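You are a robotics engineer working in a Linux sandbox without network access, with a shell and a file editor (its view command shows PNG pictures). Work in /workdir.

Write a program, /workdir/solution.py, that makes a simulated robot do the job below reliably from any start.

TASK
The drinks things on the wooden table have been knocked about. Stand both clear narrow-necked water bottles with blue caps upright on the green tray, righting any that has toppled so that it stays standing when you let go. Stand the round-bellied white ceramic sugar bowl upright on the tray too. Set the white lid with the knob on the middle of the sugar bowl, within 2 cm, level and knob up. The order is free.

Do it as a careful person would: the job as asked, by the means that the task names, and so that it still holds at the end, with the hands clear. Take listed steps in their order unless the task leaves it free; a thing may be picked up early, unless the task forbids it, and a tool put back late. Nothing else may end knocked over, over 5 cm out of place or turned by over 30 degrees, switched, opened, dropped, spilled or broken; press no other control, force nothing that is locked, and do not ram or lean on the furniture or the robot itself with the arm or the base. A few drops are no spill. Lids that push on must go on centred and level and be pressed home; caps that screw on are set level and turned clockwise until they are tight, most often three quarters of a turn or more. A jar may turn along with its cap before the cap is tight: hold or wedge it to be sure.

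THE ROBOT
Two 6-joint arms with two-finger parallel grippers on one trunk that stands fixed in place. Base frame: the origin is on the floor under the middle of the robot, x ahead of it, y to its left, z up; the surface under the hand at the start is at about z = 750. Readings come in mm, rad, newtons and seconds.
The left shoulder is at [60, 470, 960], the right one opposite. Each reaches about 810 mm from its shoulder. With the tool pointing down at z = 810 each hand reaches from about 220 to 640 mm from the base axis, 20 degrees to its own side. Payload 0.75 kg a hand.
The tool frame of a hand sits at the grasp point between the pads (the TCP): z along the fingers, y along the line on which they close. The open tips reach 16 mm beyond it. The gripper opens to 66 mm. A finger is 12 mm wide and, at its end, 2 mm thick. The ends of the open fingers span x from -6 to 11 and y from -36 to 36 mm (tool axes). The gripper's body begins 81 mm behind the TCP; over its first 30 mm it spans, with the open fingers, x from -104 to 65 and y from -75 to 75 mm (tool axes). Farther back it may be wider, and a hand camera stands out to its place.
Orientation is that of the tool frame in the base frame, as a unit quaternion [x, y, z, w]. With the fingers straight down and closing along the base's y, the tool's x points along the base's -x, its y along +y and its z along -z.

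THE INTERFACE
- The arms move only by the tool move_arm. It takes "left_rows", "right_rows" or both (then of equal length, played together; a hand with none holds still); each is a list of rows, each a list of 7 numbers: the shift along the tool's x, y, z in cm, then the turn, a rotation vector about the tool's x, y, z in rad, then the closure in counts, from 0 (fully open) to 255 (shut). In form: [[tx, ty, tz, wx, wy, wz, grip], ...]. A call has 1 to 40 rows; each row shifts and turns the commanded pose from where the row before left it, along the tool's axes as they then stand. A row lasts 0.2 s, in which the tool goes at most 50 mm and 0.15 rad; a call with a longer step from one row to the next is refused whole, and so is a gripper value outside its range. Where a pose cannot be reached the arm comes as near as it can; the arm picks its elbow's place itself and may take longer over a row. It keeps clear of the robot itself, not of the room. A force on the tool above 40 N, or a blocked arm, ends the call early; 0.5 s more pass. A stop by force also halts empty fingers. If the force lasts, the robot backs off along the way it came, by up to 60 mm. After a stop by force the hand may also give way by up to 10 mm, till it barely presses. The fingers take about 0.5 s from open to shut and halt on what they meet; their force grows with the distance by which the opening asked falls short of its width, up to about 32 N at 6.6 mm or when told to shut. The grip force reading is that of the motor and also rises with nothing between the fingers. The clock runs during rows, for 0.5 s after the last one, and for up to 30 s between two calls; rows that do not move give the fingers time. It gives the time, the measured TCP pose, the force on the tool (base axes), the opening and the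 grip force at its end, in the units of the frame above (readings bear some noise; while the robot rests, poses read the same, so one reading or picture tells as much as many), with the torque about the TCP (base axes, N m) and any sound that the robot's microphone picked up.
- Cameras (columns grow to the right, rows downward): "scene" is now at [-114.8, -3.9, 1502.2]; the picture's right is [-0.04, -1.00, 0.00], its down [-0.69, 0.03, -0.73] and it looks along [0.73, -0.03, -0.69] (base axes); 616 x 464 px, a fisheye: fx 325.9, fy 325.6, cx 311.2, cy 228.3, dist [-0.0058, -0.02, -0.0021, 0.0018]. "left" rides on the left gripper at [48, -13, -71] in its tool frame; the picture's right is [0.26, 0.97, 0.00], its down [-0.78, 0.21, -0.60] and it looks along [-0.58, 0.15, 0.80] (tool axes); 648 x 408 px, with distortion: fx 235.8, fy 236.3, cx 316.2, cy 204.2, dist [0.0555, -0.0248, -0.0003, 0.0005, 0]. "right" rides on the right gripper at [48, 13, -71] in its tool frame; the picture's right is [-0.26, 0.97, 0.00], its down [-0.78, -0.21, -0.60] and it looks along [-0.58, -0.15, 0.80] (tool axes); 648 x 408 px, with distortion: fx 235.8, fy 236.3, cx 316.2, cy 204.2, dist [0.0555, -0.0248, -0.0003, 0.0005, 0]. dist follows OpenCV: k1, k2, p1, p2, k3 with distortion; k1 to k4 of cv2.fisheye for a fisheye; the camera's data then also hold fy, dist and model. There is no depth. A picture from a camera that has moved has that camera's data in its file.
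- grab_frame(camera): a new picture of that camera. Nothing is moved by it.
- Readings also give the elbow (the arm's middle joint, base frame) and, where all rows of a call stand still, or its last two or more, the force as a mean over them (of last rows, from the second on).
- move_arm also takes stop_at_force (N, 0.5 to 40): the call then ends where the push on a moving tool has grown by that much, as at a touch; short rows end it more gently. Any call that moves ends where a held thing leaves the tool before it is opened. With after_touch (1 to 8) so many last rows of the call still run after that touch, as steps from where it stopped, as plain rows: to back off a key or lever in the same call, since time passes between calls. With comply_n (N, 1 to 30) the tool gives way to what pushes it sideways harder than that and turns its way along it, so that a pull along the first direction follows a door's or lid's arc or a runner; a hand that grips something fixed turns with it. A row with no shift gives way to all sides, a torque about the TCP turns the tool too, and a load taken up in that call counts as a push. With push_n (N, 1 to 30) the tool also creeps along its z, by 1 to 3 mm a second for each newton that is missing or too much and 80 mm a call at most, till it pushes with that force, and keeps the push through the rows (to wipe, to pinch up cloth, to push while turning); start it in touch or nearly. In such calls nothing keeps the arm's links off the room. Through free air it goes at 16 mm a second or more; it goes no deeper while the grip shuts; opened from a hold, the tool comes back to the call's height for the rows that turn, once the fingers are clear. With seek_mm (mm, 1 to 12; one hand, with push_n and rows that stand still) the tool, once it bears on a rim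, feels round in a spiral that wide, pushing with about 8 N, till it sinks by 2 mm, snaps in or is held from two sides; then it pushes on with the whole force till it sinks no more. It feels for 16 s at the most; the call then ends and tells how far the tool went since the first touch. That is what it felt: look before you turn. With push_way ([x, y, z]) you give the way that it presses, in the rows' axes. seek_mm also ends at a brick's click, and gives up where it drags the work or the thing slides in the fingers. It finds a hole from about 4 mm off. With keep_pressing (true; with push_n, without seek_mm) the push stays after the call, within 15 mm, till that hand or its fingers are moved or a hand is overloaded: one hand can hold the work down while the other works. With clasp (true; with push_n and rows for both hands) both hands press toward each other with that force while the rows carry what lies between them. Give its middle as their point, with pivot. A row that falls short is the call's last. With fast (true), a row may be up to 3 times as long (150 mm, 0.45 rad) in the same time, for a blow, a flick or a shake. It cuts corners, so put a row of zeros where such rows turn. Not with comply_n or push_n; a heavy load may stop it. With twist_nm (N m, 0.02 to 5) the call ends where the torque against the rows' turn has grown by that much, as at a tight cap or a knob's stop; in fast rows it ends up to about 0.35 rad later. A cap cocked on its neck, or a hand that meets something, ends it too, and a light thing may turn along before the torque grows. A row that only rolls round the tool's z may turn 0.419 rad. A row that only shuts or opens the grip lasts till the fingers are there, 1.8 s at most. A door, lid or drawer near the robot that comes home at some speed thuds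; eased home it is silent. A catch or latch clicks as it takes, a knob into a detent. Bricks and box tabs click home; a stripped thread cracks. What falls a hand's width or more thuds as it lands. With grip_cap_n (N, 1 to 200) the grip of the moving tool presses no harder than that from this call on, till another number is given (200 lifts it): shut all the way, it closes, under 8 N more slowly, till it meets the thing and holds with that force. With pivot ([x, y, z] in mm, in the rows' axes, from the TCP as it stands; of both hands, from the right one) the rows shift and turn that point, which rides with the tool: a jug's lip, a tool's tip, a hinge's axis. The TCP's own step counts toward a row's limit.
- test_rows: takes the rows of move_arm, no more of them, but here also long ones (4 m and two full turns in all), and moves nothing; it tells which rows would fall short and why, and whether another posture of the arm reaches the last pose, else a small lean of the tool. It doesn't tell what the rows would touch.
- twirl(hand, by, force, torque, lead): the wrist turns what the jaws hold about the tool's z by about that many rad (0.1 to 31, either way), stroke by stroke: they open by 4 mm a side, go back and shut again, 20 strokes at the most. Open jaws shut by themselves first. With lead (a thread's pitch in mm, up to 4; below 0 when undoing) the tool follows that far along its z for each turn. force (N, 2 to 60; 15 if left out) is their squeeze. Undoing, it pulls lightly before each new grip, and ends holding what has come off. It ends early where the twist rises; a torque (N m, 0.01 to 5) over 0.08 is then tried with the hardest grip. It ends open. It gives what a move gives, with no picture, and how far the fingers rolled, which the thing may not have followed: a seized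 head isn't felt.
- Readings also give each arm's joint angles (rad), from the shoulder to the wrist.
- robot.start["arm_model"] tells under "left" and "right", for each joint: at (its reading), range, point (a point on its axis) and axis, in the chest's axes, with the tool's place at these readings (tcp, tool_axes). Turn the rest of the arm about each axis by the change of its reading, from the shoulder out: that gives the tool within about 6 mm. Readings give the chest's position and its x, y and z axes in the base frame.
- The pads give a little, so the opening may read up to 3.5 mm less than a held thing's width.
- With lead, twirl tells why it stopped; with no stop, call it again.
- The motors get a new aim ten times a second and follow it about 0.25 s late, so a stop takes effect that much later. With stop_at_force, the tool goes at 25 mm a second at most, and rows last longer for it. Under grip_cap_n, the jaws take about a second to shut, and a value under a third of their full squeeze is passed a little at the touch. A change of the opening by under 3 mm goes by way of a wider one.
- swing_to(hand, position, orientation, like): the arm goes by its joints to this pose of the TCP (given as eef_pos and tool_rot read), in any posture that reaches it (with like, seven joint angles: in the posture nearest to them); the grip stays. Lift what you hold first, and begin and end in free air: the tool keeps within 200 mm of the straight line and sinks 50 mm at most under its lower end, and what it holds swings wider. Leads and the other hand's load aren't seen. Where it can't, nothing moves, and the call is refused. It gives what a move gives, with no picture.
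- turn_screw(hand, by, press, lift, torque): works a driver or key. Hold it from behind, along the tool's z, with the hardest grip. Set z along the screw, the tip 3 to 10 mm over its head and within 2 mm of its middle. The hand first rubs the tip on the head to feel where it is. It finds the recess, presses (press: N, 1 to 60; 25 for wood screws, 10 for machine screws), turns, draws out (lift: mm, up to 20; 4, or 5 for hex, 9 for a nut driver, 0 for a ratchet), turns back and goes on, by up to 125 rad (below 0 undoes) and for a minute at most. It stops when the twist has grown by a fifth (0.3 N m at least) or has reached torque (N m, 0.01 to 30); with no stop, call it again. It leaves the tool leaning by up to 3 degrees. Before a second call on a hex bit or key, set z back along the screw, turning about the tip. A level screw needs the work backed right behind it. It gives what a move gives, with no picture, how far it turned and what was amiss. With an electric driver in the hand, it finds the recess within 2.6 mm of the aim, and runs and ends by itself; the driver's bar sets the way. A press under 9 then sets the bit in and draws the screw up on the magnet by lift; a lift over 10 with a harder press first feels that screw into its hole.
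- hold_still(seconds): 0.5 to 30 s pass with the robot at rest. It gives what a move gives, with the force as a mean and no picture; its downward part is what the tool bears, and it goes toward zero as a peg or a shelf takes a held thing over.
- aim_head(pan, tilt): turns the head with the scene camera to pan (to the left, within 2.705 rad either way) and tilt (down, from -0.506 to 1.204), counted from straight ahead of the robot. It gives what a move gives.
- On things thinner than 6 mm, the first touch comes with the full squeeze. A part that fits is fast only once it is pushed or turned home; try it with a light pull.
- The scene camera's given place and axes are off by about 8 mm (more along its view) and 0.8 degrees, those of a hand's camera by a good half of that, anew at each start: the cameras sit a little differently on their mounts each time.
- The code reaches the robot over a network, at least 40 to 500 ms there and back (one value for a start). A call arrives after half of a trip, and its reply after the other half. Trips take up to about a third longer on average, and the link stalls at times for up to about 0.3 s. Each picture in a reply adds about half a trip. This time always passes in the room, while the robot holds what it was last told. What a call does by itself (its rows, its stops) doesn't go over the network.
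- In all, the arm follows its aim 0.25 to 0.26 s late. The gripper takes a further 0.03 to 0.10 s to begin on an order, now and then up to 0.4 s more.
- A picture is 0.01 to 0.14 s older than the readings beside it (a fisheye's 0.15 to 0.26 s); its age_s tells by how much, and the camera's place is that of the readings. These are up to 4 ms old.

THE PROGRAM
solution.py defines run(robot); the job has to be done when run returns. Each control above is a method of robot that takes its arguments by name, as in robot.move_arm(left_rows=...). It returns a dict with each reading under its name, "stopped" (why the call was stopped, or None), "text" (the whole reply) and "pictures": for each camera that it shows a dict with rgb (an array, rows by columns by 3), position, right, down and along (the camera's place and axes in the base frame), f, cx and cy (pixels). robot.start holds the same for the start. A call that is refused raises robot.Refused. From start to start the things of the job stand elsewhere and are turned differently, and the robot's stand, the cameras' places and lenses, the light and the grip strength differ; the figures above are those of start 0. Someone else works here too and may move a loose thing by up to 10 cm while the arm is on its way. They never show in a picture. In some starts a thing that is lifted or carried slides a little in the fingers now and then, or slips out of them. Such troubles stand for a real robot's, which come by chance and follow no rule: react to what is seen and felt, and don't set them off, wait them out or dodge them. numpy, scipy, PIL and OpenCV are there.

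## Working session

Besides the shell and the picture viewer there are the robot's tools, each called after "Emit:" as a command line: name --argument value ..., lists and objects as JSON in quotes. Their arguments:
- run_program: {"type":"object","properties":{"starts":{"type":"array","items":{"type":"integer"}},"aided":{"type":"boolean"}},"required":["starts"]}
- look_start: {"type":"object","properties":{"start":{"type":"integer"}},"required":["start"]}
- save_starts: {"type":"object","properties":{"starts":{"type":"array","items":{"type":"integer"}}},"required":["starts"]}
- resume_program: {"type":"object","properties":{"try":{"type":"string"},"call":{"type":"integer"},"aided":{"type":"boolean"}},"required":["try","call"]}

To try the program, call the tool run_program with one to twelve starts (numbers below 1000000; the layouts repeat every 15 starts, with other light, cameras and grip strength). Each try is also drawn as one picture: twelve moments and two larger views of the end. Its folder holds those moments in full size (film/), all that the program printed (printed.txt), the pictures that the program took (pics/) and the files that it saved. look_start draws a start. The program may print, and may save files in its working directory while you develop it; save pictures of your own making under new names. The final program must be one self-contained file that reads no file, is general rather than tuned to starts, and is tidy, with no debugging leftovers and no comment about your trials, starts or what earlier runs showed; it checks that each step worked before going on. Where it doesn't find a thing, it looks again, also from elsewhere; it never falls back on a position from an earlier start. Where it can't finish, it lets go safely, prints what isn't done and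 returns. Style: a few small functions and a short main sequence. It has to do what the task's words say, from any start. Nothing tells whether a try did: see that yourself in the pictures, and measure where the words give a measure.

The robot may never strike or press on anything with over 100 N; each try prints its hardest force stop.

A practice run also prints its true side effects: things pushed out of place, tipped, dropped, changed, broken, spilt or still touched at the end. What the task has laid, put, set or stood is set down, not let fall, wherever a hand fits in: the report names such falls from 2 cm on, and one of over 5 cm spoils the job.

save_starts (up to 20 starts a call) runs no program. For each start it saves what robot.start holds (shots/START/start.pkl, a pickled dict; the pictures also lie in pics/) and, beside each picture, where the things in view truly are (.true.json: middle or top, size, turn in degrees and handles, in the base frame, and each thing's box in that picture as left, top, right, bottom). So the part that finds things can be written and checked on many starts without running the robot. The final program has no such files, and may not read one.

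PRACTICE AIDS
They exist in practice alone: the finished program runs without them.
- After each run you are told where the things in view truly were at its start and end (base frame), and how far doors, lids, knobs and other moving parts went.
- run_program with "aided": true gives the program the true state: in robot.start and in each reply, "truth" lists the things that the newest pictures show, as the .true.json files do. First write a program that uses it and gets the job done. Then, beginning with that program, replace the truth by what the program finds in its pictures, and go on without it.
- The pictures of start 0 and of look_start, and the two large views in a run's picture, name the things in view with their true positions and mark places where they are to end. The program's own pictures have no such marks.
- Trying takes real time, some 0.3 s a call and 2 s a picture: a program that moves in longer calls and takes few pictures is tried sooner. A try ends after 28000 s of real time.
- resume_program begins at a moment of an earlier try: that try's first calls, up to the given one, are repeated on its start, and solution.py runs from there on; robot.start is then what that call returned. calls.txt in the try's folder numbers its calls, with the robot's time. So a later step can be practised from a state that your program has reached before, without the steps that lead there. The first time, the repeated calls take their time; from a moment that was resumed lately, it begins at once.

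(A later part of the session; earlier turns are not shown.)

View /workdir/v/a.png

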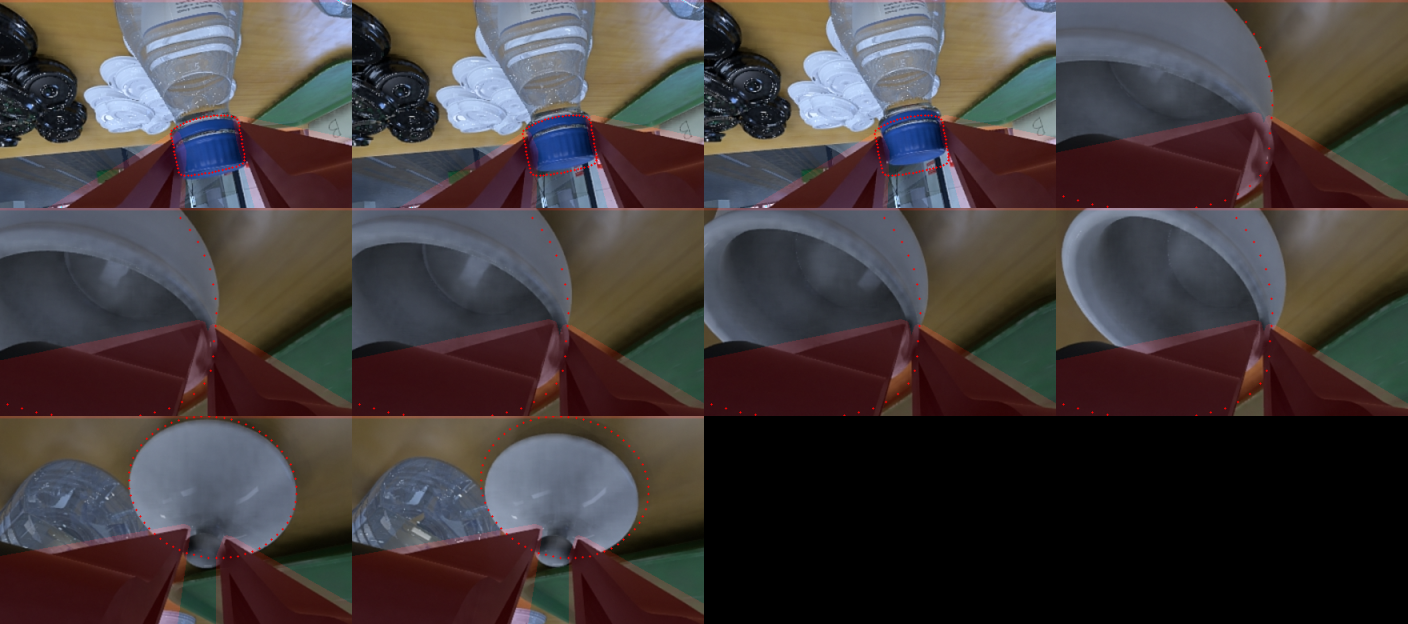

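```bash
cd /workdir && ls && ls dev src runs && wc -l src/*.py && cat dev/mk.sh && cat src/a_head.py src/b_things.py src/c_vision.py
```

```text
dev
pics
runs
shots
solution.py
src
start0
v
dev:
__pycache__
bundle.py
bundle2.py
bundle3.py
err_004_start0.pkl
err_004_start15.pkl
err_004_start30.pkl
exp_slide.py
fing.pkl
fing.py
fric.py
hook.py
joints.py
kin.py
lab.py
layouts.py
load.py
main.py
mk.sh
mont.py
pics.py
sub.py
t_bot.py
t_cal.py
t_china.py
t_china2.py
t_china3.py
t_dbg.py
t_deck.py
t_down.py
t_fit.py
t_lid.py
t_plan.py
t_show.py
t_slid.py
t_survey.py
t_tilt.py
t_tray.py
torq.py
vis.py

runs:
002_start0
003_start0
004_start0
004_start15
004_start30
005_start1
005_start10
005_start11
005_start12
005_start3
005_start4
005_start6
005_start9
006_start0
007_start0
008_start1
008_start3
008_start9
009_start0
009_start11
010_start2
010_start4
010_start5
011_start6
011_start7
012_start10
012_start8
013_start102
013_start103
013_start104
013_start106
013_start111
013_start112
013_start113
013_start115
014_start12
014_start14
015_start12
015_start13
015_start7

src:
a_head.py
b_things.py
c_vision.py
d_find.py
e_arm.py
f_calibrate.py
g_scene.py
h_plan.py
i_handle.py
j_main.py
   67 src/a_head.py
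   76 src/b_things.py
  134 src/c_vision.py
   96 src/d_find.py
  195 src/e_arm.py
   80 src/f_calibrate.py
   86 src/g_scene.py
  183 src/h_plan.py
  174 src/i_handle.py
   52 src/j_main.py
 1143 total
#!/bin/bash
cd /workdir; cat src/[a-z]_*.py > dev/main.py
if [ "$1" = final ]; then grep -v '#DBG' dev/main.py > solution.py; else cat dev/main.py dev/hook.py > solution.py; fi
"""Stand both water bottles and the sugar bowl on the tray, and put the lid on the bowl.

Things are found by fitting their known outlines to the pictures. The same outlines calibrate the
cameras and the joints at the start. Each round surveys the table and moves one thing.
Lengths are in mm, angles in rad, places in the base frame.
"""
from contextlib import suppress
from dataclasses import dataclass, replace

import cv2
import numpy as np
from scipy import ndimage
from scipy.spatial.transform import Rotation

TABLE = 750.0
UP = np.array([0.0, 0.0, 1.0])
SHOULDERS = {"left": np.array([60.0, 470.0, 960.0]), "right": np.array([60.0, -470.0, 960.0])}


class Trouble(Exception):
    """A step did not work; the table has to be surveyed again."""


# ---------------------------------------------------------------- geometry

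def turn(vector):
    vector = np.asarray(vector, float)
    return Rotation.from_rotvec(vector.reshape(-1, 3)).as_matrix().reshape(*vector.shape, 3)


def unit(v):
    return v / (np.linalg.norm(v, axis=-1, keepdims=True) + 1e-9)


def frame(axes=np.eye(3), origin=(0, 0, 0)):
    matrix = np.tile(np.eye(4), (*axes.shape[:-2], 1, 1))
    matrix[..., :3, :3], matrix[..., :3, 3] = axes, origin
    return matrix


def nudge(six):
    """The frame of a shift and a rotation vector."""
    return frame(turn(six[3:]), six[:3])


def apply(matrix, points):
    return points @ np.swapaxes(matrix[..., :3, :3], -1, -2) + matrix[..., None, :3, 3]


def grid(*ranges):
    return np.stack(np.meshgrid(*ranges, indexing="ij"), -1).astype(float)


def solve(misfit, spread, guess, noise, rounds=3):
    """Robust least squares, with a prior of the given spread about zero."""
    x = np.array(guess, float)
    for _ in range(rounds):
        error = misfit(x)
        slopes = np.array([misfit(x + step) - error for step in np.diag(spread / 100)]).T * 100
        move = np.zeros(len(x))
        for _ in range(4):
            weighted = slopes.T / (noise ** 2 + (error + slopes @ move) ** 2) / 4
            move = -np.linalg.solve(weighted @ slopes + np.eye(len(x)), weighted @ error + x / spread)
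        x += move * spread
    return x


# ---------------------------------------------------------------- the things

# Profiles are (radius, height) about a thing's origin: its foot, or the middle of a bottle's cap.
PROFILES = {
    "bowl": [(28.4, 0), (38.6, 16), (43, 26), (44.5, 33), (44, 40), (42, 46), (39.2, 62), (38.5, 65)],
    "lid": [(39.2, 8), (36.5, 11.3)],
    "bottle": [(15.6, -12), (14.9, 5), (13.8, 6.5)],
}
BODIES = {
    "bowl": [(28, 0), (39, 16), (44.5, 33), (39, 65)],
    "lid": [(32, 0), (39, 8), (10, 36)],
    "bottle": [(32, -209.5), (32, -175), (32, -140), (32, -105), (32, -75), (24, -45), (16, -20), (16, 6.5)],
}
COLOURS = {"bowl": "white", "lid": "white", "bottle": "blue", "tray": "green"}
TRAY_HALF, TRAY_FLOOR, TRAY_RIM = np.array([215.0, 160.0]), 4.0, 22.0
BOWL_HEIGHT, LID_SEAT, KNOB = 65.0, 58.0, 31.5
CAP_HEIGHT, BOTTLE_RADIUS, LABEL = 209.5, 32.0, (97.0, 149.0)


def ring(radius, height, count=72):
    a = np.arange(count) * 2 * np.pi / count
    return np.c_[radius * np.cos(a), radius * np.sin(a), np.full(count, height)]


def tray_edge(inset, height):
    corners = ring(53 - inset, height)
    corners[:, :2] += np.where(corners[:, :2] > 0, 1, -1) * (TRAY_HALF - 53)
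    return corners


SHAPES = {kind: np.vstack([ring(*circle) for circle in profile]) for kind, profile in PROFILES.items()}
SHAPES["tray"] = np.vstack([tray_edge(0, TRAY_RIM - 3), tray_edge(17, 2)])


@dataclass(eq=False)
class Thing:
    kind: str
    pose: np.ndarray
    score: float = 0.0

    @property
    def at(self):
        return self.pose[:3, 3]

    @property
    def axis(self):
        return self.pose[:3, 2]

    @property
    def upright(self):
        return self.axis[2] > 0.7

    @property
    def foot(self):
        return self.at + self.axis * BODIES[self.kind][0][1]

    @property
    def body(self):
        """Rings of points on its surface, from the foot up."""
        return apply(self.pose, np.array([ring(*circle, 16) for circle in BODIES[self.kind]]))

    def within(self, outer):
        """The thing, given in this frame, in the frame outside it."""
        return replace(self, pose=outer @ self.pose)


def shifted(thing, six):
    """The thing after a shift and a turn about its origin, both along the base axes."""
    return replace(thing, pose=frame(turn(six[3:]) @ thing.pose[:3, :3], thing.at + six[:3]))


def lying(heading):
    """The axes of a bottle that lies with its cap toward this heading."""
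    return turn(UP * heading) @ turn([0, np.pi / 2, 0])


# ---------------------------------------------------------------- seeing

class View:
    """A picture with its camera's pose and lens, and the part of it that no finger hides."""

    def __init__(self, picture):
        axes = np.array([picture["right"], picture["down"], picture["along"]]).T
        self.picture, self.pose = picture, frame(Rotation.from_matrix(axes).as_matrix(), picture["position"])
        r, g, b = picture["rgb"].astype(np.float32).transpose(2, 0, 1)
        self.layers = {"white": np.minimum(r, b), "blue": b - 1.4 * r, "green": 150 * (g - np.maximum(r, 0.8 * b)) / (g + r + 10),
                       "dark": -60 * np.log(np.maximum(r, b) + 30), "label": b, "wood": (r - b) / (r + b + 20),
                       "clear": np.pad(np.ones_like(r)[3:-3, 3:-3], 3)}

    def project(self, points, pose=None):
        pose = self.pose if pose is None else pose
        q, k, lens = (points - pose[:3, 3]) @ pose[:3, :3], self.picture["dist"], self.picture
        r = np.hypot(q[..., 0], q[..., 1]) + 1e-9
        if lens["model"] == "fisheye":
            t = np.arctan2(r, q[..., 2])
            bent = t * np.polyval([*k[::-1], 1], t * t)
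        else:
            t = r / np.maximum(q[..., 2], r / 2.2)
            bent = t * np.polyval([k[4], k[1], k[0], 1], t * t)
        return q[..., :2] * (bent / r)[..., None] * [lens["f"], lens["fy"]] + [lens["cx"], lens["cy"]]

    def read(self, layer, pixels):
        mode = "constant" if layer == "clear" else "nearest"
        return ndimage.map_coordinates(self.layers[layer], [pixels[..., 1], pixels[..., 0]], order=1, mode=mode)

    def hide(self, points):
        hull = cv2.convexHull(self.project(points).round().astype(np.int32))
        cv2.fillConvexPoly(self.layers["clear"], hull, 0)
        cv2.polylines(self.layers["clear"], [hull], True, 0, 5)


@dataclass
class Trace:
    """Points on a model's outline, and the edges in a picture that belong to them."""
    view: View
    points: np.ndarray
    pixels: np.ndarray
    normals: np.ndarray
    visible: float

    def misfit(self, pose, camera=None):
        return ((self.view.project(apply(pose, self.points), camera) - self.pixels) * self.normals).sum(1)


def outline(view, shape, pose, count=64):
    """Points of a convex shape's outline, running clockwise in the picture, and their tangents."""
    q = apply(np.linalg.inv(view.pose) @ pose, shape)
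    flat = q[:, :2] / np.maximum(q[:, 2:], 20)
    hull = cv2.convexHull(flat.astype(np.float32) * 1000, returnPoints=False)[:, 0]
    hull = np.r_[hull, hull[0]]
    way = np.r_[0, np.cumsum(np.linalg.norm(np.diff(flat[hull], axis=0), axis=1) + 1e-9)]
    place = np.interp((np.arange(count) + 0.5) / count * way[-1], way, np.arange(len(hull)))
    start = shape[hull[place.astype(int)]]
    sides = shape[hull[place.astype(int) + 1]] - start
    return start + place[:, None] % 1 * sides, unit(sides)


def trace(view, layer, pose, points, tangents, reach):
    """Look across an outline, this many pixels either way, for the steepest fall of a layer."""
    pixels = view.project(apply(pose, points))
    along = unit(view.project(apply(pose, points + 0.1 * tangents)) - pixels)
    normals = np.c_[along[:, 1], -along[:, 0]]
    steps = np.arange(-reach - 1, reach + 1.1, 0.25)
    values = view.read(layer, pixels[:, None] + steps[:, None] * normals[:, None])
    fall = -4 * ndimage.gaussian_filter1d(values, 3, order=1)[:, 3:-3]
    best = fall.argmax(1)
    edges = pixels + steps[3 + best, None] * normals
    clear = (view.read("clear", pixels) > 0.99) & (view.read("clear", edges) > 0.99)
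    good = clear & (fall.max(1) > 3.5) & (best > 0) & (best < fall.shape[1] - 1)
    return Trace(view, points[good], edges[good], normals[good], clear.sum())


def trace_thing(view, thing, reach=2.5):
    return trace(view, COLOURS[thing.kind], thing.pose, *outline(view, SHAPES[thing.kind], thing.pose), reach)


def fit(view, thing, spread, doubt=6.0):
    """Move a thing by up to about `doubt` till its outline lies on the picture's edges.

    `spread` tells how freely it may shift and turn along the base axes. Its score becomes the
    share of its visible outline that has an edge."""
    pixel = np.linalg.norm(thing.at - view.pose[:3, 3]) / view.picture["f"]
    six, spread = np.zeros(6), np.maximum(spread, 1e-4)
    for reach in np.geomspace(max(doubt / pixel, 2.5), 2, 4):
        found = trace_thing(view, shifted(thing, six), reach)
        six = solve(lambda x: found.misfit(shifted(thing, x).pose), spread, six, reach / 5, rounds=2)
    thing = shifted(thing, six)
    close = np.exp(-(found.misfit(thing.pose) / np.hypot(0.7, 1.1 / pixel)) ** 2)
    return replace(thing, score=close.sum() / max(found.visible, np.clip(32 * pixel, 10, 32)))


def outline_contrast(view, kind, places):
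    """How much the outline of a round thing would stand out at each of these places."""
    sight = unit(places - view.pose[:3, 3])[..., None, :]
    across = unit(np.cross(sight, UP))
    a = np.arange(16)[:, None] * np.pi / 8
    outward = np.cos(a) * across + np.sin(a) * np.cross(sight, across)
    profile = np.array(PROFILES[kind])
    extent = np.stack([np.hypot(outward[..., 0], outward[..., 1]), outward[..., 2]], -1) @ profile.T
    circle = profile[extent.argmax(-1)]
    edge = places[..., None, :] + circle[..., :1] * unit(outward * [1, 1, 0]) + circle[..., 1:] * UP
    inner, outer = view.project(edge - 5 * outward), view.project(edge + 5 * outward)
    clear = view.read("clear", inner) * view.read("clear", outer)
    contrast = view.read(COLOURS[kind], inner) - view.read(COLOURS[kind], outer)
    return (np.tanh(contrast / 60) * clear).sum(-1) / np.maximum(clear.sum(-1), 11)


def likely_places(view, kind, places, count):
    """Of a 5 mm grid of places, those where a round thing stands out most."""
    score = np.array([outline_contrast(view, kind, row) for row in places])
    peaks = (score == ndimage.maximum_filter(score, 5)) & (score > 0.25)
    return places[peaks][np.argsort(-score[peaks])[:count]]


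def label_contrast(view, cap, axes):
    """How much a label stands out, for a bottle with its cap here and each of these axes."""
    sight = unit(cap - axes * np.mean(LABEL) - view.pose[:3, 3])
    across = unit(np.cross(axes, sight))
    facing = np.cross(axes, across)

    def brightness(downs, sides):
        down, side = grid(downs, sides).reshape(-1, 2).T[:, :, None, None]
        bulge = np.sqrt(np.maximum(BOTTLE_RADIUS ** 2 - side ** 2, 0))
        return view.read("label", view.project(cap - down * axes + side * across + bulge * facing)).mean(0)

    band, width = np.linspace(LABEL[0] + 5, LABEL[1] - 5, 5), np.linspace(-26, 26, 7)
    around = brightness([LABEL[0] - 12, LABEL[1] + 12], width) + brightness(band, [-40, 40])
    return brightness(band, width) - around / 2
```

```bash
cd /workdir && cat src/d_find.py src/e_arm.py src/f_calibrate.py
```

```text
# ---------------------------------------------------------------- finding

ON_TABLE = np.array([10, 10, 0, 0, 0, 0.0])
TABLE_X, TABLE_Y = np.arange(100, 1000, 5.0), np.arange(-650, 650, 5.0)


def table_grid(height):
    return grid(TABLE_X, TABLE_Y, [TABLE + height])[:, :, 0]


def bare_wood(view):
    """The cells of the table's grid where this view shows wood."""
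    pixels = view.project(table_grid(0))
    return ndimage.binary_opening(view.read("wood", pixels) * view.read("clear", pixels) > 0.06)


def best(things, least=0.0):
    return max((thing for thing in things if thing.score > least), key=lambda thing: thing.score, default=None)


def find_near(view, thing, radius):
    """The thing as this view shows it within about `radius` of where it is expected, or None."""
    steps, lift, tilt = np.arange(-radius, radius + 1, 5), radius / 4, 0.15 if thing.kind == "lid" else 0.02
    places = likely_places(view, thing.kind, thing.at + grid(steps, steps, [-lift, 0, lift]), 3)
    guesses = [thing] + [replace(thing, pose=frame(thing.pose[:3, :3], place)) for place in places]
    return best([fit(view, guess, [10, 10, lift, tilt, tilt, 0.05]) for guess in guesses], 0.55)


def find_tray(view):
    green = view.read("green", view.project(table_grid(TRAY_RIM / 2))) > 15
    green = ndimage.binary_opening(green, iterations=3)
    patches, count = ndimage.label(ndimage.binary_dilation(green, iterations=8))
    if not count:
        return None
    cells = np.argwhere(green & (patches == np.bincount(patches[green]).argmax()))
    (i, j), sides, degrees = cv2.minAreaRect(cells.astype(np.float32))
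    yaw = np.radians(degrees + 90 * (sides[0] < sides[1]))
    guess = Thing("tray", frame(turn(UP * yaw), [TABLE_X[0] + 5 * i, TABLE_Y[0] + 5 * j, TABLE]))
    return best([fit(view, guess, [20, 20, 0, 0, 0, 0.1], 20)], 0.3)


def hollowness(view, at, height):
    """How much darker a white thing is inside a circle at this height than on that circle."""
    inside, edge = (view.read("white", view.project(at + ring(radius, height))) for radius in (24, 35))
    return 1 - np.percentile(inside, 30) / np.percentile(edge, 70)


def rate_china(view, kind, place):
    """The bowl or the lid near this place, with a score; unlike other white things they stand on wood or on the tray."""
    thing = fit(view, Thing(kind, frame(origin=place)), ON_TABLE)
    edge = apply(thing.pose, outline(view, SHAPES[kind], thing.pose)[0])
    around = view.project(edge + 12 * unit(edge - edge.mean(0)))
    ground = np.select([view.read("green", around) > 15, view.read("wood", around) > 0.06], [1.3, 1], 1 - view.read("clear", around))
    return replace(thing, score=thing.score * ground.mean())


def find_china(view):
    """The bowl and the lid; a lid that covers the bowl is found on it."""
    bowls, lids = ([rate_china(view, kind, place) for place in likely_places(view, kind, table_grid(0), 6)] for kind in ("bowl", "lid"))
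    bowl = best(bowls, 0.55)
    if bowl and hollowness(view, bowl.at, BOWL_HEIGHT) < 0.27:
        return bowl, Thing("lid", frame(origin=bowl.at + UP * LID_SEAT), np.inf)
    return bowl, best([lid for lid in lids if hollowness(view, lid.at, 12) < 0.25], 0.55)


def rate_bottle(view, place, turns):
    """The bottle with its cap near this place and the best of these turns, with a score."""
    bottle = Thing("bottle", frame(turns[0], place))
    for _ in range(2):
        contrast = label_contrast(view, bottle.at, turns[:, :, 2])
        bottle = fit(view, Thing("bottle", frame(turns[contrast.argmax()], bottle.at)), ON_TABLE)
    blue = np.median(view.read("blue", view.project(apply(bottle.pose, ring(8, -3)))))
    beside = np.percentile(view.read("white", view.project(bottle.at + ring(25, 0))), 85)
    rating = contrast.max() / 25 if bottle.upright else min(contrast.max() / 80, (80 / beside) ** 2)
    return replace(bottle, score=bottle.score * np.clip(blue / 40, 0, 1) * np.clip(rating, 0, 1))


def find_bottles(view):
    """Up to two bottles: a blue cap, with a label below it or beside it."""
    headings = np.array([lying(heading) for heading in np.radians(range(0, 360, 2))])
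    found = [rate_bottle(view, place, turns) for height, turns in ((CAP_HEIGHT, np.eye(3)[None]), (BOTTLE_RADIUS, headings))
             for place in likely_places(view, "bottle", table_grid(height), 8)]
    bottles = []
    while len(bottles) < 2 and (bottle := best(found, 0.3)):
        bottles.append(bottle)
        found = [other for other in found if not explains(view, bottle, other.at)]
    return bottles


def explains(view, bottle, point):
    """Whether a point appears on this bottle's cap or label."""
    parts = unit(bottle.at - np.c_[[0, *LABEL, np.mean(LABEL)]] * bottle.axis - view.pose[:3, 3])
    apart = np.linalg.norm(np.cross(parts, unit(point - view.pose[:3, 3])), axis=1)
    return (apart * np.linalg.norm(bottle.at - view.pose[:3, 3]) < [18, 32, 32, 32]).any()


# ---------------------------------------------------------------- the arms

# A pose is (heading, reach, height, pitch, roll) about the shoulder; at pitch 0 the fingers point down.
JOINT_AXES = np.eye(3)[[2, 1, 1, 2, 1, 2]]
LINKS = np.array([[0, 0, 0], [60, 0, 300], [0, 0, 300], [0, 0, 0], [0, 0, 0], [0, 0, 200]])
JOINT_LIMITS = np.array([[-2.5, -1.7, 0.1, -1, -1.7, -2.95], [2.5, 1.15, 2.95, 1, 2.1, 2.95]])
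LEADS = np.radians([[-0.15, -0.8, -0.3, 0, -0.15, -0.2], [0.15, 0.4, 0.3, 0, 0.15, 0.2]])
NEAR_ENOUGH = np.radians([0.12, 0.12, 0.17, 1, 0.35, 0.6])
PLAY = np.radians([0.3, 0.2, 0.2, 0.9, 0.4, 0.6])
OPEN, TRAVEL_HEIGHT = 66.2, 1100.0
STRETCH = 556.0  # in a straighter arm the joints' friction reads as a force that stops it
PARKED = np.array([0, 240, 1130, 0.2, 0])
FINGER = np.array([[10, 0, 15.6], [-0.5, 0, 15.6], [10, 2.5, 15.6], [-0.5, 2.5, 15.6], [17.9, 0, -20], [-7.7, 0, -20],
                   [17.9, 12, -20], [-7.7, 12, -20], [27, 0, -55], [-15, 0, -55], [27, 30, -55], [-15, 30, -55]])
FINGER_EDGES = np.array([[[17.87, 44.65, -20], [10.02, 31.6, 15.64]], [[10.02, 33, 15.64], [-0.53, 33, 15.64]],
                         [[-0.53, 33, 15.64], [-7.74, 33, -20]]])


def chain(hand, angles):
    """The tool's frame at these joint angles."""
    tool = frame(origin=SHOULDERS[hand])
    for angle, axis, link in zip(np.moveaxis(angles, -1, 0), JOINT_AXES, LINKS):
        tool = tool @ frame(turn(angle[..., None] * axis)) @ frame(origin=link)
    return tool


def backed(pose, distance):
    """The pose drawn back along the fingers."""
    pose = np.array(pose, float)
    pose[..., 1] -= distance * np.sin(pose[..., 3])
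    pose[..., 2] += distance * np.cos(pose[..., 3])
    return pose


def lifted(pose, height):
    return pose + np.multiply.outer(height, [0, 0, 1, 0, 0])


def apart(poses, pose):
    """About how far the hand goes from one pose to the others."""
    return np.linalg.norm((poses - pose) * [pose[1], 1, 1, 300, 300], axis=-1)


def stretch(pose):
    """The wrist's distance from the shoulder, and its angle from straight above it."""
    wrist = backed(pose, 200)
    return np.hypot(wrist[..., 1], wrist[..., 2] - 960), np.arctan2(wrist[..., 1], wrist[..., 2] - 960)


def joints(pose):
    distance, lean = stretch(pose)
    distance, upper, bend = np.clip(distance, 50, 602), np.hypot(60, 300), np.arctan2(60, 300)
    shoulder = lean - np.arccos((distance ** 2 + 60 ** 2) / (2 * upper * distance)) - bend
    forearm = lean + np.arccos((distance ** 2 - 60 ** 2) / (600 * distance))
    return np.stack([pose[..., 0], shoulder, forearm - shoulder, 0 * lean, np.pi - pose[..., 3] - forearm, pose[..., 4]], -1)


def reachable(pose):
    angles, distance = joints(pose), stretch(pose)[0]
    return (distance > 140) & (distance < STRETCH) & ((angles > JOINT_LIMITS[0]) & (angles < JOINT_LIMITS[1])).all(-1)


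def pose_for(hand, point, places, pitch, roll):
    """The poses that bring a point, given in the tool's frame, to these places."""
    out, aside, up = turn([0, np.pi - pitch, 0]) @ turn(UP * roll) @ point
    x, y, _ = np.moveaxis(places - SHOULDERS[hand], -1, 0)
    ahead = np.sqrt(np.maximum(x * x + y * y - aside ** 2, 1))
    heading = np.arctan2(y, x) - np.arctan2(aside, ahead)
    return np.stack(np.broadcast_arrays(heading, ahead - out, places[..., 2] - up, pitch, roll), -1)


def raised(pose):
    """The pose at travel height, with the fingers pitched up as far as the reach asks."""
    options = np.linspace(pose, [*pose[:3], max(pose[3], 1.6), pose[4]], 30)
    options[:, 2] = max(pose[2], TRAVEL_HEIGHT)
    return options[np.maximum(stretch(options)[0], STRETCH - 10).argmin()]


class Arm:
    """One arm, moved in true poses.

    A joint trails its command by a lead that depends on the way it turns and is learnt on the go."""

    def __init__(self, robot, hand):
        self.robot, self.hand, self.grip, self.trail = robot, hand, 0, []
        self.offsets, self.mount = np.zeros(6), None
        self.leads, self.rising = LEADS.copy(), np.zeros(6, int)
        self.note(robot.start)
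        self.restart()

    def note(self, reply):
        mirror = -1 if self.hand == "left" else 1
        self.angles = np.delete(reply[f"{self.hand}_joint angles"], 2) * [mirror, 1, 1, mirror, 1, mirror]
        self.opening, self.push = reply[f"{self.hand}_opening"], reply[f"{self.hand}_wrist_force"][2]
        self.force = np.round(reply[f"{self.hand}_wrist_force"])  #DBG

    def restart(self):
        """Go on from where the arm stands."""
        self.pose, self.aim = self.reached, self.angles

    @property
    def holding(self):
        return self.grip == 255 and self.opening > 1

    @property
    def tool(self):
        return chain(self.hand, self.angles + self.offsets)

    @property
    def reached(self):
        x, y, z = self.tool[:3, 3] - SHOULDERS[self.hand]
        axes = turn(UP * -np.arctan2(y, x)) @ self.tool[:3, :3]
        pitch, roll = np.arctan2(axes[0, 2], -axes[2, 2]), np.arctan2(axes[1, 0], axes[1, 1])
        return np.array([np.arctan2(y, x), np.hypot(x, y), z + 960, pitch, roll])

    @property
    def error(self):
        """How far the tool is aside from, beyond and above the pose that is asked for."""
        return (self.reached - self.pose)[:3] * [self.pose[1], 1, 1]

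    def play(self, rows):
        for first in range(0, len(rows), 40):
            try:
                reply = self.robot.move_arm(**{f"{self.hand}_rows": rows[first:first + 40]})
            except self.robot.Refused as refusal:
                self.restart()
                raise Trouble(f"the {self.hand} arm refused a move: {refusal}")
            self.note(reply)
            if reply["stopped"] or any("out of reach" in key for key in reply):
                self.restart()
                raise Trouble(f"the {self.hand} arm stopped short: {reply['stopped'] or 'out of reach'}")

    def steer(self, path):
        """Pass through these poses, with a row or more to each."""
        rows, before = [], joints(self.reached)
        for goal in joints(path):
            moves = abs(goal - before) > NEAR_ENOUGH
            self.rising, before = np.where(moves, goal > before, self.rising), np.where(moves, goal, before)
            aim = goal - self.offsets + self.leads[self.rising, range(6)]
            count = int(abs(aim - self.aim) @ [20, 20, 14, 8, 8, 8]) + 1
            tools, self.aim = chain(self.hand, np.linspace(self.aim, aim, count + 1)), aim
            for step in np.linalg.inv(tools[:-1]) @ tools[1:]:
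                rows.append([*step[:3, 3] / 10, *Rotation.from_matrix(step[:3, :3]).as_rotvec(), self.grip])
        self.pose = path[-1]
        self.play(rows + [[0] * 6 + [self.grip]])

    def follow(self, path, retries=2):
        """Steer through free air, where a stop comes from the joints' friction, and learn the leads."""
        was_holding = self.holding
        try:
            self.steer(path)
        except Trouble as trouble:
            print("STOP", self.hand, self.pose, stretch(self.pose)[0].round(), str(trouble)[25:70])  #DBG
            if not retries or self.holding != was_holding:
                raise
            return self.follow(path[apart(path, self.pose).argmin():], retries - 1)
        self.trail += list(path)
        short = joints(self.pose) - joints(self.reached)
        self.leads[self.rising, range(6)] += (abs(short) > NEAR_ENOUGH) * np.clip(short, -0.02, 0.02)

    def move(self, pose, speed=40.0):
        """Go to a pose at about this many mm a row."""
        self.follow(np.linspace(self.pose, pose, int(apart(pose, self.pose) / speed) + 2)[1:])

    def settle(self, within=1.5):
        for _ in range(8):
            if np.linalg.norm(self.error) > within:
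                self.move(self.pose)

    def travel(self, pose):
        """Go to a pose over the top of everything."""
        for stop in (raised(self.pose), raised(pose), pose):
            if not np.allclose(stop, self.pose):
                self.move(stop)

    def set_fingers(self, opening, rows=1):
        grips = np.linspace(self.grip, 255 * (1 - opening / OPEN), rows + 1)[1:].round().astype(int).tolist()
        self.grip = grips[-1]
        self.play([[0] * 6 + [grip] for grip in grips])

    def snap(self):
        return View(self.robot.grab_frame(camera=self.hand)["pictures"][self.hand])

    def place_view(self, view, angles):
        """Give a view its true pose, and hide the fingers in it."""
        view.pose = self.mount
        for side in (-1, 1):
            view.hide((FINGER + [0, self.opening / 2, 0]) * [1, side, 1])
        view.pose = chain(self.hand, angles + self.offsets) @ self.mount
        return view

    def look(self):
        return self.place_view(self.snap(), self.angles)


# ---------------------------------------------------------------- calibration

VIEWPOINTS = {
    "left": [(-0.69, 298, 1050, 0, 0), (-1.0, 405, 1040, 0.1, 0), (-0.66, 342, 1090, 1.15, 2.9)],
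    "right": [(0.85, 305, 1090, 0, 0), (1.09, 474, 1050, 0.1, 0), (0.76, 304, 1090, 1.15, -2.9)],
}


def find_mount(views, given):
    """The hand camera's true frame on the tool, from the edges of the open fingers."""
    edges = np.vstack([FINGER_EDGES[:, ::-1], FINGER_EDGES * [1, -1, 1]])
    share = np.linspace(0.1, 0.9, 8)[:, None, None]
    points = (edges[:, 0] + share * (edges[:, 1] - edges[:, 0])).reshape(-1, 3)
    tangents = np.tile(unit(edges[:, 1] - edges[:, 0]), (len(share), 1))
    view, six = View(views[0].picture), np.zeros(6)
    view.layers["dark"] = np.mean([other.layers["dark"] for other in views], 0)
    for reach in (35, 25, 20, 12, 8, 5, 3):
        view.pose = given @ nudge(six)
        found = trace(view, "dark", np.eye(4), points, tangents, reach)
        six = solve(lambda x: found.misfit(np.eye(4), given @ nudge(x)), np.repeat([3, 0.005], 3), six, reach / 8)
    return given @ nudge(six)


def adjust(overview, things, shots):
    """The scene camera's error and each arm's joint offsets that make all pictures agree.

    Each shot is an arm, its joint angles and its view; its joints have some play of their own."""
    spreads = [np.repeat([10, 0.014], 3), *[np.radians([1.5, 1.5, 1.5, 3, 3, 3])] * 2, *[PLAY] * len(shots),
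               *[[20, 20, 0.001, 1e-4, 1e-4, 0.04]] * len(things)]

    def unpack(x):
        camera, left, right, *rest = x.reshape(-1, 6)
        offsets = {"left": left, "right": right}
        cameras = [chain(arm.hand, angles + offsets[arm.hand] + play) @ arm.mount for (arm, angles, _), play in zip(shots, rest)]
        return [given @ nudge(camera)] + cameras, [shifted(thing, six) for thing, six in zip(things, rest[len(shots):])]

    def misfit(x):
        cameras, placed = unpack(x)
        return np.concatenate([found.misfit(thing.pose, camera) for camera, row in zip(cameras, traces) for thing, found in zip(placed, row)])

    views, given, x = [overview] + [view for _, _, view in shots], overview.pose, np.zeros(6 * len(spreads))
    for reach in (40, 30, 20, 12, 8, 5, 3, 2.5):
        cameras, placed = unpack(x)
        for view, camera in zip(views, cameras):
            view.pose = camera
        traces = [[trace_thing(view, thing, min(reach, 4) if view is overview else reach) for thing in placed] for view in views]
        x = solve(misfit, np.ravel(spreads), x, reach / 6, rounds=1)
    print("calib", np.degrees(x.reshape(-1, 6)[1:3]).round(1).tolist(), [int(100 * np.mean(np.concatenate([abs(f.misfit(t.pose)) < 1 for t, f in zip(placed, row)]))) for row in traces])  #DBG
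    return x.reshape(-1, 6)[:3]


class Head:
    def __init__(self, robot):
        self.robot, self.error = robot, np.zeros(6)
        self.wood = None  # where the hands saw bare wood; the head may see glare there

    def look(self, pan=0.0):
        self.robot.aim_head(pan=pan, tilt=0.95)
        view = View(self.robot.grab_frame(camera="scene")["pictures"]["scene"])
        view.pose = view.pose @ nudge(self.error)
        return view


def calibrate(head, arms):
    for arm in arms:
        arm.travel(PARKED)
    overview, shots = head.look(), []
    things = [thing for thing in (find_tray(overview), *find_china(overview), *find_bottles(overview)) if thing]
    for arm in arms:
        views = []
        for pose in VIEWPOINTS[arm.hand]:
            arm.travel(np.array(pose))
            views.append((arm.angles, arm.snap()))
        arm.mount = find_mount([view for _, view in views], np.linalg.inv(chain(arm.hand, arm.angles)) @ views[-1][1].pose)
        shots += [(arm, angles, arm.place_view(view, angles)) for angles, view in views]
        arm.travel(PARKED)
    head.error, arms[0].offsets, arms[1].offsets = adjust(overview, things, shots)
    head.wood = np.any([bare_wood(view) for _, _, view in shots], 0)
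```

```bash
cd /workdir && cat src/g_scene.py src/h_plan.py
```

```text
# ---------------------------------------------------------------- the table

MARGIN = 10.0
DECK_EDGE, DECK, GAP = 187.0, 45.0, 10.0  # the robot's deck stands over the table; the gap before it is shunned
CLUTTER = (120.0, 55.0)  # its height is not known: keep above the first if there is a way, else above the second


def cells(points):
    """The cells of the table's grid under these points."""
    i = np.clip(np.round((points[..., 0] - TABLE_X[0]) / 5).astype(int), 0, len(TABLE_X) - 1)
    return i, np.clip(np.round((points[..., 1] - TABLE_Y[0]) / 5).astype(int), 0, len(TABLE_Y) - 1)


def hull_mask(i, j):
    mask = np.zeros((len(TABLE_X), len(TABLE_Y)), np.uint8)
    return cv2.fillConvexPoly(mask, cv2.convexHull(np.c_[j.ravel(), i.ravel()].astype(np.int32)), 1) > 0


class Scene:
    """What is where on the table."""

    def __init__(self, view, wood):
        self.view, self.wood = view, wood
        self.tray, self.bowl, self.lid, self.bottles = None, None, None, []
        self.add(view)

    def add(self, view):
        """Take from a view what is not known yet."""
        self.tray = self.tray or find_tray(view)
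        bowl, lid = find_china(view)
        if self.bowl is None and bowl:
            self.bowl, self.lid = bowl, best(filter(None, (self.lid, lid)))
        self.lid = self.lid or lid
        for bottle in find_bottles(view):
            if len(self.bottles) < 2 and not any(explains(view, known, bottle.at) for known in self.bottles):
                self.bottles.append(bottle)

    @property
    def things(self):
        return [thing for thing in (self.bowl, self.lid, *self.bottles) if thing]

    @property
    def missing(self):
        return [name for name, thing in zip(("tray", "bowl", "lid", "second bottle"), (self.tray, self.bowl, self.lid, self.bottles[1:])) if not thing]

    def inset(self, places):
        """How far inside the tray's outer edge these places lie."""
        return (TRAY_HALF - abs((places - self.tray.at) @ self.tray.pose[:3, :2])).min(-1)

    def on_tray(self, thing):
        return self.tray is not None and thing.upright and self.inset(thing.at) > 55

    def heights(self, without, clutter_height):
        """The height over the table of all but one thing, widened by a margin.

        What is neither wood, tray nor a thing of the job is clutter."""
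        view, places = View(self.view.picture), table_grid(0)
        view.pose = self.view.pose
        for points in [thing.body.reshape(-1, 3) for thing in self.things] + [apply(self.tray.pose, SHAPES["tray"])]:
            view.hide(points)
        table = hull_mask(*np.nonzero(bare_wood(view))) & (places[..., 0] > 195)
        seen = ndimage.binary_erosion(table & (view.read("clear", view.project(places)) > 0.99))
        clutter = ndimage.binary_opening(seen & ~bare_wood(view) & ~self.wood, iterations=2)
        heights = np.select([table, places[..., 0] < DECK_EDGE, places[..., 0] < 280], [0, DECK, GAP], clutter_height)
        heights = np.where(ndimage.binary_dilation(clutter), clutter_height, heights)
        heights = np.where(self.inset(places) > 30, TRAY_FLOOR, np.where(self.inset(places) > 0, TRAY_RIM, heights))
        for body in (thing.body for thing in self.things if thing is not without):
            for piece in zip(body, body[1:]):
                heights = np.maximum(heights, hull_mask(*cells(np.array(piece))) * (np.array(piece)[..., 2].max() - TABLE))
        return ndimage.maximum_filter(heights, footprint=np.hypot(*grid(range(-2, 3), range(-2, 3)).T) <= MARGIN / 5 + 0.3)


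def survey(head, arms):
    """Look the table over, and look again from elsewhere while something is missing."""
    scene = Scene(head.look(), head.wood)
    for arm in arms[::-1]:
        for pose in VIEWPOINTS[arm.hand]:
            if scene.missing:
                print("  missing", scene.missing)  #DBG
                arm.travel(np.array(pose))
                scene.add(arm.look())
        arm.travel(PARKED)
    print("survey", *[f"{t.kind}{t.at.round().astype(int).tolist()}{t.score:.2f}" for t in [scene.tray] + scene.things if t])  #DBG
    return scene


# ---------------------------------------------------------------- planning

STANDOFF, CLEARANCE = 90.0, 17.0
LIFTING_REACH = 630.0  # from farther off the shoulder hardly lifts a full bottle
WRIST = np.vstack([grid([30, 68], [-30, 30], [-64]).reshape(-1, 3),
                   grid(np.linspace(-104, 65, 5), np.linspace(-75, 75, 5), [-81, -120]).reshape(-1, 3),
                   grid([-50, 0, 50], [-50, 0, 50], [-165, -210, -250]).reshape(-1, 3)])


@dataclass
class Pinch:
    """How a kind of thing is held."""
    height: float  # of the pinched part over the thing's origin
    point: tuple  # where that part lies in the tool's frame
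    opening: float  # of the fingers on the way in and out
    widths: tuple  # between which the fingers halt on it
    pitches: tuple  # to be tried in this order

    @property
    def hand(self):
        """Points on the open hand, in the tool's frame."""
        finger = FINGER + [0, self.opening / 2, 0]
        return np.vstack([finger, finger * [1, -1, 1], WRIST])


PINCHES = {
    "bowl": Pinch(BOWL_HEIGHT - 14, (4, 0, 4), 36, (1, 14), (0.52, 0.35, 0.7, 0.9)),
    "lid": Pinch(KNOB, (4, 0, 9), 50, (8, 26), (0.49, 0.58, 0.4, 0.7)),
    "bottle": Pinch(-1.5, (4, 0, 2), 58, (20, 36), (1.05, 0.8, 1.3, 1.55, 0.6, 0.25, 0, 0.5)),
}
WALL_RADIUS, WALL_LEAN = 38.5, 0.22


@dataclass(frozen=True)
class Grasp:
    arm: Arm
    pitch: float
    side: int  # which of the bowl's walls is pinched; 0 for other things

    def pose(self, thing):
        pinch, (x, y, _) = PINCHES[thing.kind], thing.at - SHOULDERS[self.arm.hand]
        axis = thing.axis @ turn(UP * np.arctan2(y, x)) @ turn([0, np.pi - self.pitch, 0])
        roll = np.arctan2(-axis[1], -axis[0]) + np.arcsin(self.side * WALL_LEAN / (np.hypot(*axis[:2]) + 1e-9))
        roll = np.clip(roll, -2.9, 2.9)
        axis = axis @ turn(UP * roll)
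        origin = pinch.point - pinch.height * axis - self.side * WALL_RADIUS * unit([0, 1, 0] - axis[1] * axis)
        return pose_for(self.arm.hand, origin, thing.at, self.pitch, roll)

    def held(self, thing):
        """The thing in the tool's frame."""
        return thing.within(np.linalg.inv(chain(self.arm.hand, joints(self.pose(thing)))))


def depth(hand, poses, points, heights):
    """How far the deepest of these tool points lies under the heights, in each pose."""
    points = apply(chain(hand, joints(poses)), points)
    return (heights[cells(points)] + TABLE - points[..., 2]).max(-1)


def accessible(hand, kind, poses, heights):
    """Whether the open hand gets into these poses and out again; a straight wrist can't be steered there."""
    way = np.array([backed(poses, distance) for distance in np.linspace(0, STANDOFF, 4)])
    bent = abs(joints(way)[..., 4]) > 0.08
    return (reachable(way) & bent & (depth(hand, way, PINCHES[kind].hand, heights) < -3)).all(0)


def upright_poses(hand, held, places):
    """The poses in which a held thing stands upright on these places."""
    x, y, z = held.axis
    return pose_for(hand, held.foot, places, np.arccos(-z), np.arctan2(y, -x))


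def laden(held):
    """Points on the hand and on its load, in the tool's frame."""
    return np.vstack([held.body.reshape(-1, 3), PINCHES[held.kind].hand])


def swing(hand, held, start, places):
    """The paths that raise a lying bottle while its foot slides over the table to these places."""
    foot, end = held.within(chain(hand, joints(start))).foot, upright_poses(hand, held, places[0])
    steps = zip(np.linspace(foot + 0 * places, places, 31), np.linspace(start, end, 31))
    paths = np.stack([pose_for(hand, held.foot, feet, *pose[3:]) for feet, pose in steps], 1)
    return lifted(paths, TABLE - apply(chain(hand, joints(paths)), held.body[0])[..., 2].min(-1))


def distances(places, point):
    return np.linalg.norm((places - point)[..., :2], axis=-1)


def goal_places(scene, thing, server):
    """The places where a thing may end, and their worth: apart from other things and the rim, near the arm."""
    if thing.kind == "lid":
        return scene.bowl.at[None] + UP * LID_SEAT, np.zeros(1)
    places = table_grid(TRAY_FLOOR)[::2, ::2]
    places = places[scene.inset(places) > 70]
    room = np.min([np.full(len(places), 135)] + [distances(places, other.at) for other in scene.things if other is not thing], 0)
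    out_of_the_way = 0.25 * distances(places, thing.at) * (thing.kind == "bottle")
    return places, room + np.minimum(scene.inset(places), 90) + out_of_the_way - 0.4 * distances(places, SHOULDERS[server])


def relay_places(thing, server, heights):
    """Free places from which the serving arm can take a thing, and their worth."""
    places = (table_grid(0) + heights[..., None] * UP)[::2, ::2]
    room = 5 * ndimage.distance_transform_edt(heights <= TRAY_FLOOR)[::2, ::2]
    reach = distances(places, SHOULDERS[server])
    good = (room > 40) & (reach > 300) & ((reach < LIFTING_REACH - 25) | (places[..., 2] > TABLE))
    return places[good], (np.minimum(room, 75) - 0.1 * reach - 0.1 * distances(places, thing.foot))[good]


def grasps(arm, thing, heights):
    """The ways in which an arm can take a thing so that it can stand it upright."""
    for pitch in PINCHES[thing.kind].pitches:
        for side in (1, -1) if thing.kind == "bowl" else (0,):
            grasp = Grasp(arm, pitch, side)
            pose, tip = grasp.pose(thing), -grasp.held(thing).axis[2]
            liftable = thing.kind != "bottle" or (-0.3 < tip < 0.85 and pose[1] < LIFTING_REACH)
            if liftable and accessible(arm.hand, thing.kind, pose, heights):
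                yield grasp


def rate_places(grasp, thing, places, heights):
    """What it costs to stand a thing on each place with this grasp; infinite where that can't be done."""
    hand, held = grasp.arm.hand, grasp.held(thing)
    poses, costs = upright_poses(hand, held, places), np.zeros(len(places))
    free = (depth(hand, poses, held.body.reshape(-1, 3), heights) < 1) | (places[:, 2] > TABLE + TRAY_RIM)
    good = free & accessible(hand, thing.kind, poses, heights)
    if not thing.upright and good.any():
        paths = swing(hand, held, grasp.pose(thing), places[good])[:, 2::2]
        costs[good] = np.where(reachable(paths), 3 * depth(hand, paths, laden(held), heights), np.inf).mean(1)
    return np.where(good, costs, np.inf)


def plan(scene, arms, thing, heights, failed):
    """A grasp and a place for a thing, or None. A grasp that has failed is shunned, and not tried a third time.

    The arm nearer to the tray serves it. What it can't reach, or what lies, is first stood where it can."""
    server, helper = sorted(arms, key=lambda arm: distances(scene.tray.at, SHOULDERS[arm.hand]))
    goals, relays = goal_places(scene, thing, server.hand), relay_places(thing, server.hand, heights)
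    for arm, (places, worth) in ((server, goals if thing.upright else relays), (helper, relays)):
        options = []
        for rank, grasp in enumerate(grasps(arm, thing, heights)):
            if (failures := failed.count(grasp)) < 2:
                values = worth - rate_places(grasp, thing, places, heights) - 8 * rank - 12 * failures
                options += [(value, grasp, place) for value, place in zip(values, places) if value > -np.inf]
        if options:
            return max(options, key=lambda option: option[0])[1:]
    return None


def route(places, costs, start, goal):
    """The cheapest way between two points over a grid of places, smoothed."""
    first, last = (np.unravel_index(distances(places, point).argmin(), costs.shape) for point in (start, goal))
    moves = np.array([(i, j) for i in (-1, 0, 1) for j in (-1, 0, 1) if i or j])
    totals = np.full(costs.shape, np.inf)
    totals[last] = 0
    for _ in range(sum(costs.shape)):
        options = np.array([np.roll(totals, -move, (0, 1)) + costs * np.hypot(*move) for move in moves])
        totals = np.minimum(totals, options.min(0))
    way = [first]
    while way[-1] != last:
        way.append(tuple((way[-1] + moves[options[:, way[-1][0], way[-1][1]].argmin()]) % costs.shape))
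    smooth = ndimage.gaussian_filter1d([places[cell] for cell in way], 1.5, axis=0, mode="nearest")
    return np.vstack([[*start[:2], TABLE], smooth[1:-1], [*goal[:2], TABLE]])


def ramped(lifts):
    """Heights along a path that are no lower than these, with ramps to and from each step."""
    return ndimage.grey_dilation(lifts, structure=-6.0 * np.maximum(abs(np.arange(-12, 13)) - 1, 0))


def low_path(arm, held, place, heights):
    """The way to a place that keeps an upright load nearest to the table."""
    places, points, start = table_grid(0)[::2, ::2], laden(held), held.within(arm.tool).foot
    poses = upright_poses(arm.hand, held, places)
    depths = np.array([depth(arm.hand, row, points, heights) for row in poses])
    risks = (depths / TRAY_RIM) ** 2 + 100 * ~reachable(lifted(poses, CLEARANCE))
    way = route(places, 1 + risks + ndimage.gaussian_filter(risks, 1.2), start, place)
    path = upright_poses(arm.hand, held, way)
    lifts = np.where(distances(way, start) > 25, depth(arm.hand, path, points, heights), heights[cells(start)])
    print("  path: lift", lifts.max().round(), "unreachable", (~reachable(path)).sum(), "n", len(path))  #DBG
    return lifted(path, ramped(lifts) + CLEARANCE)
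```

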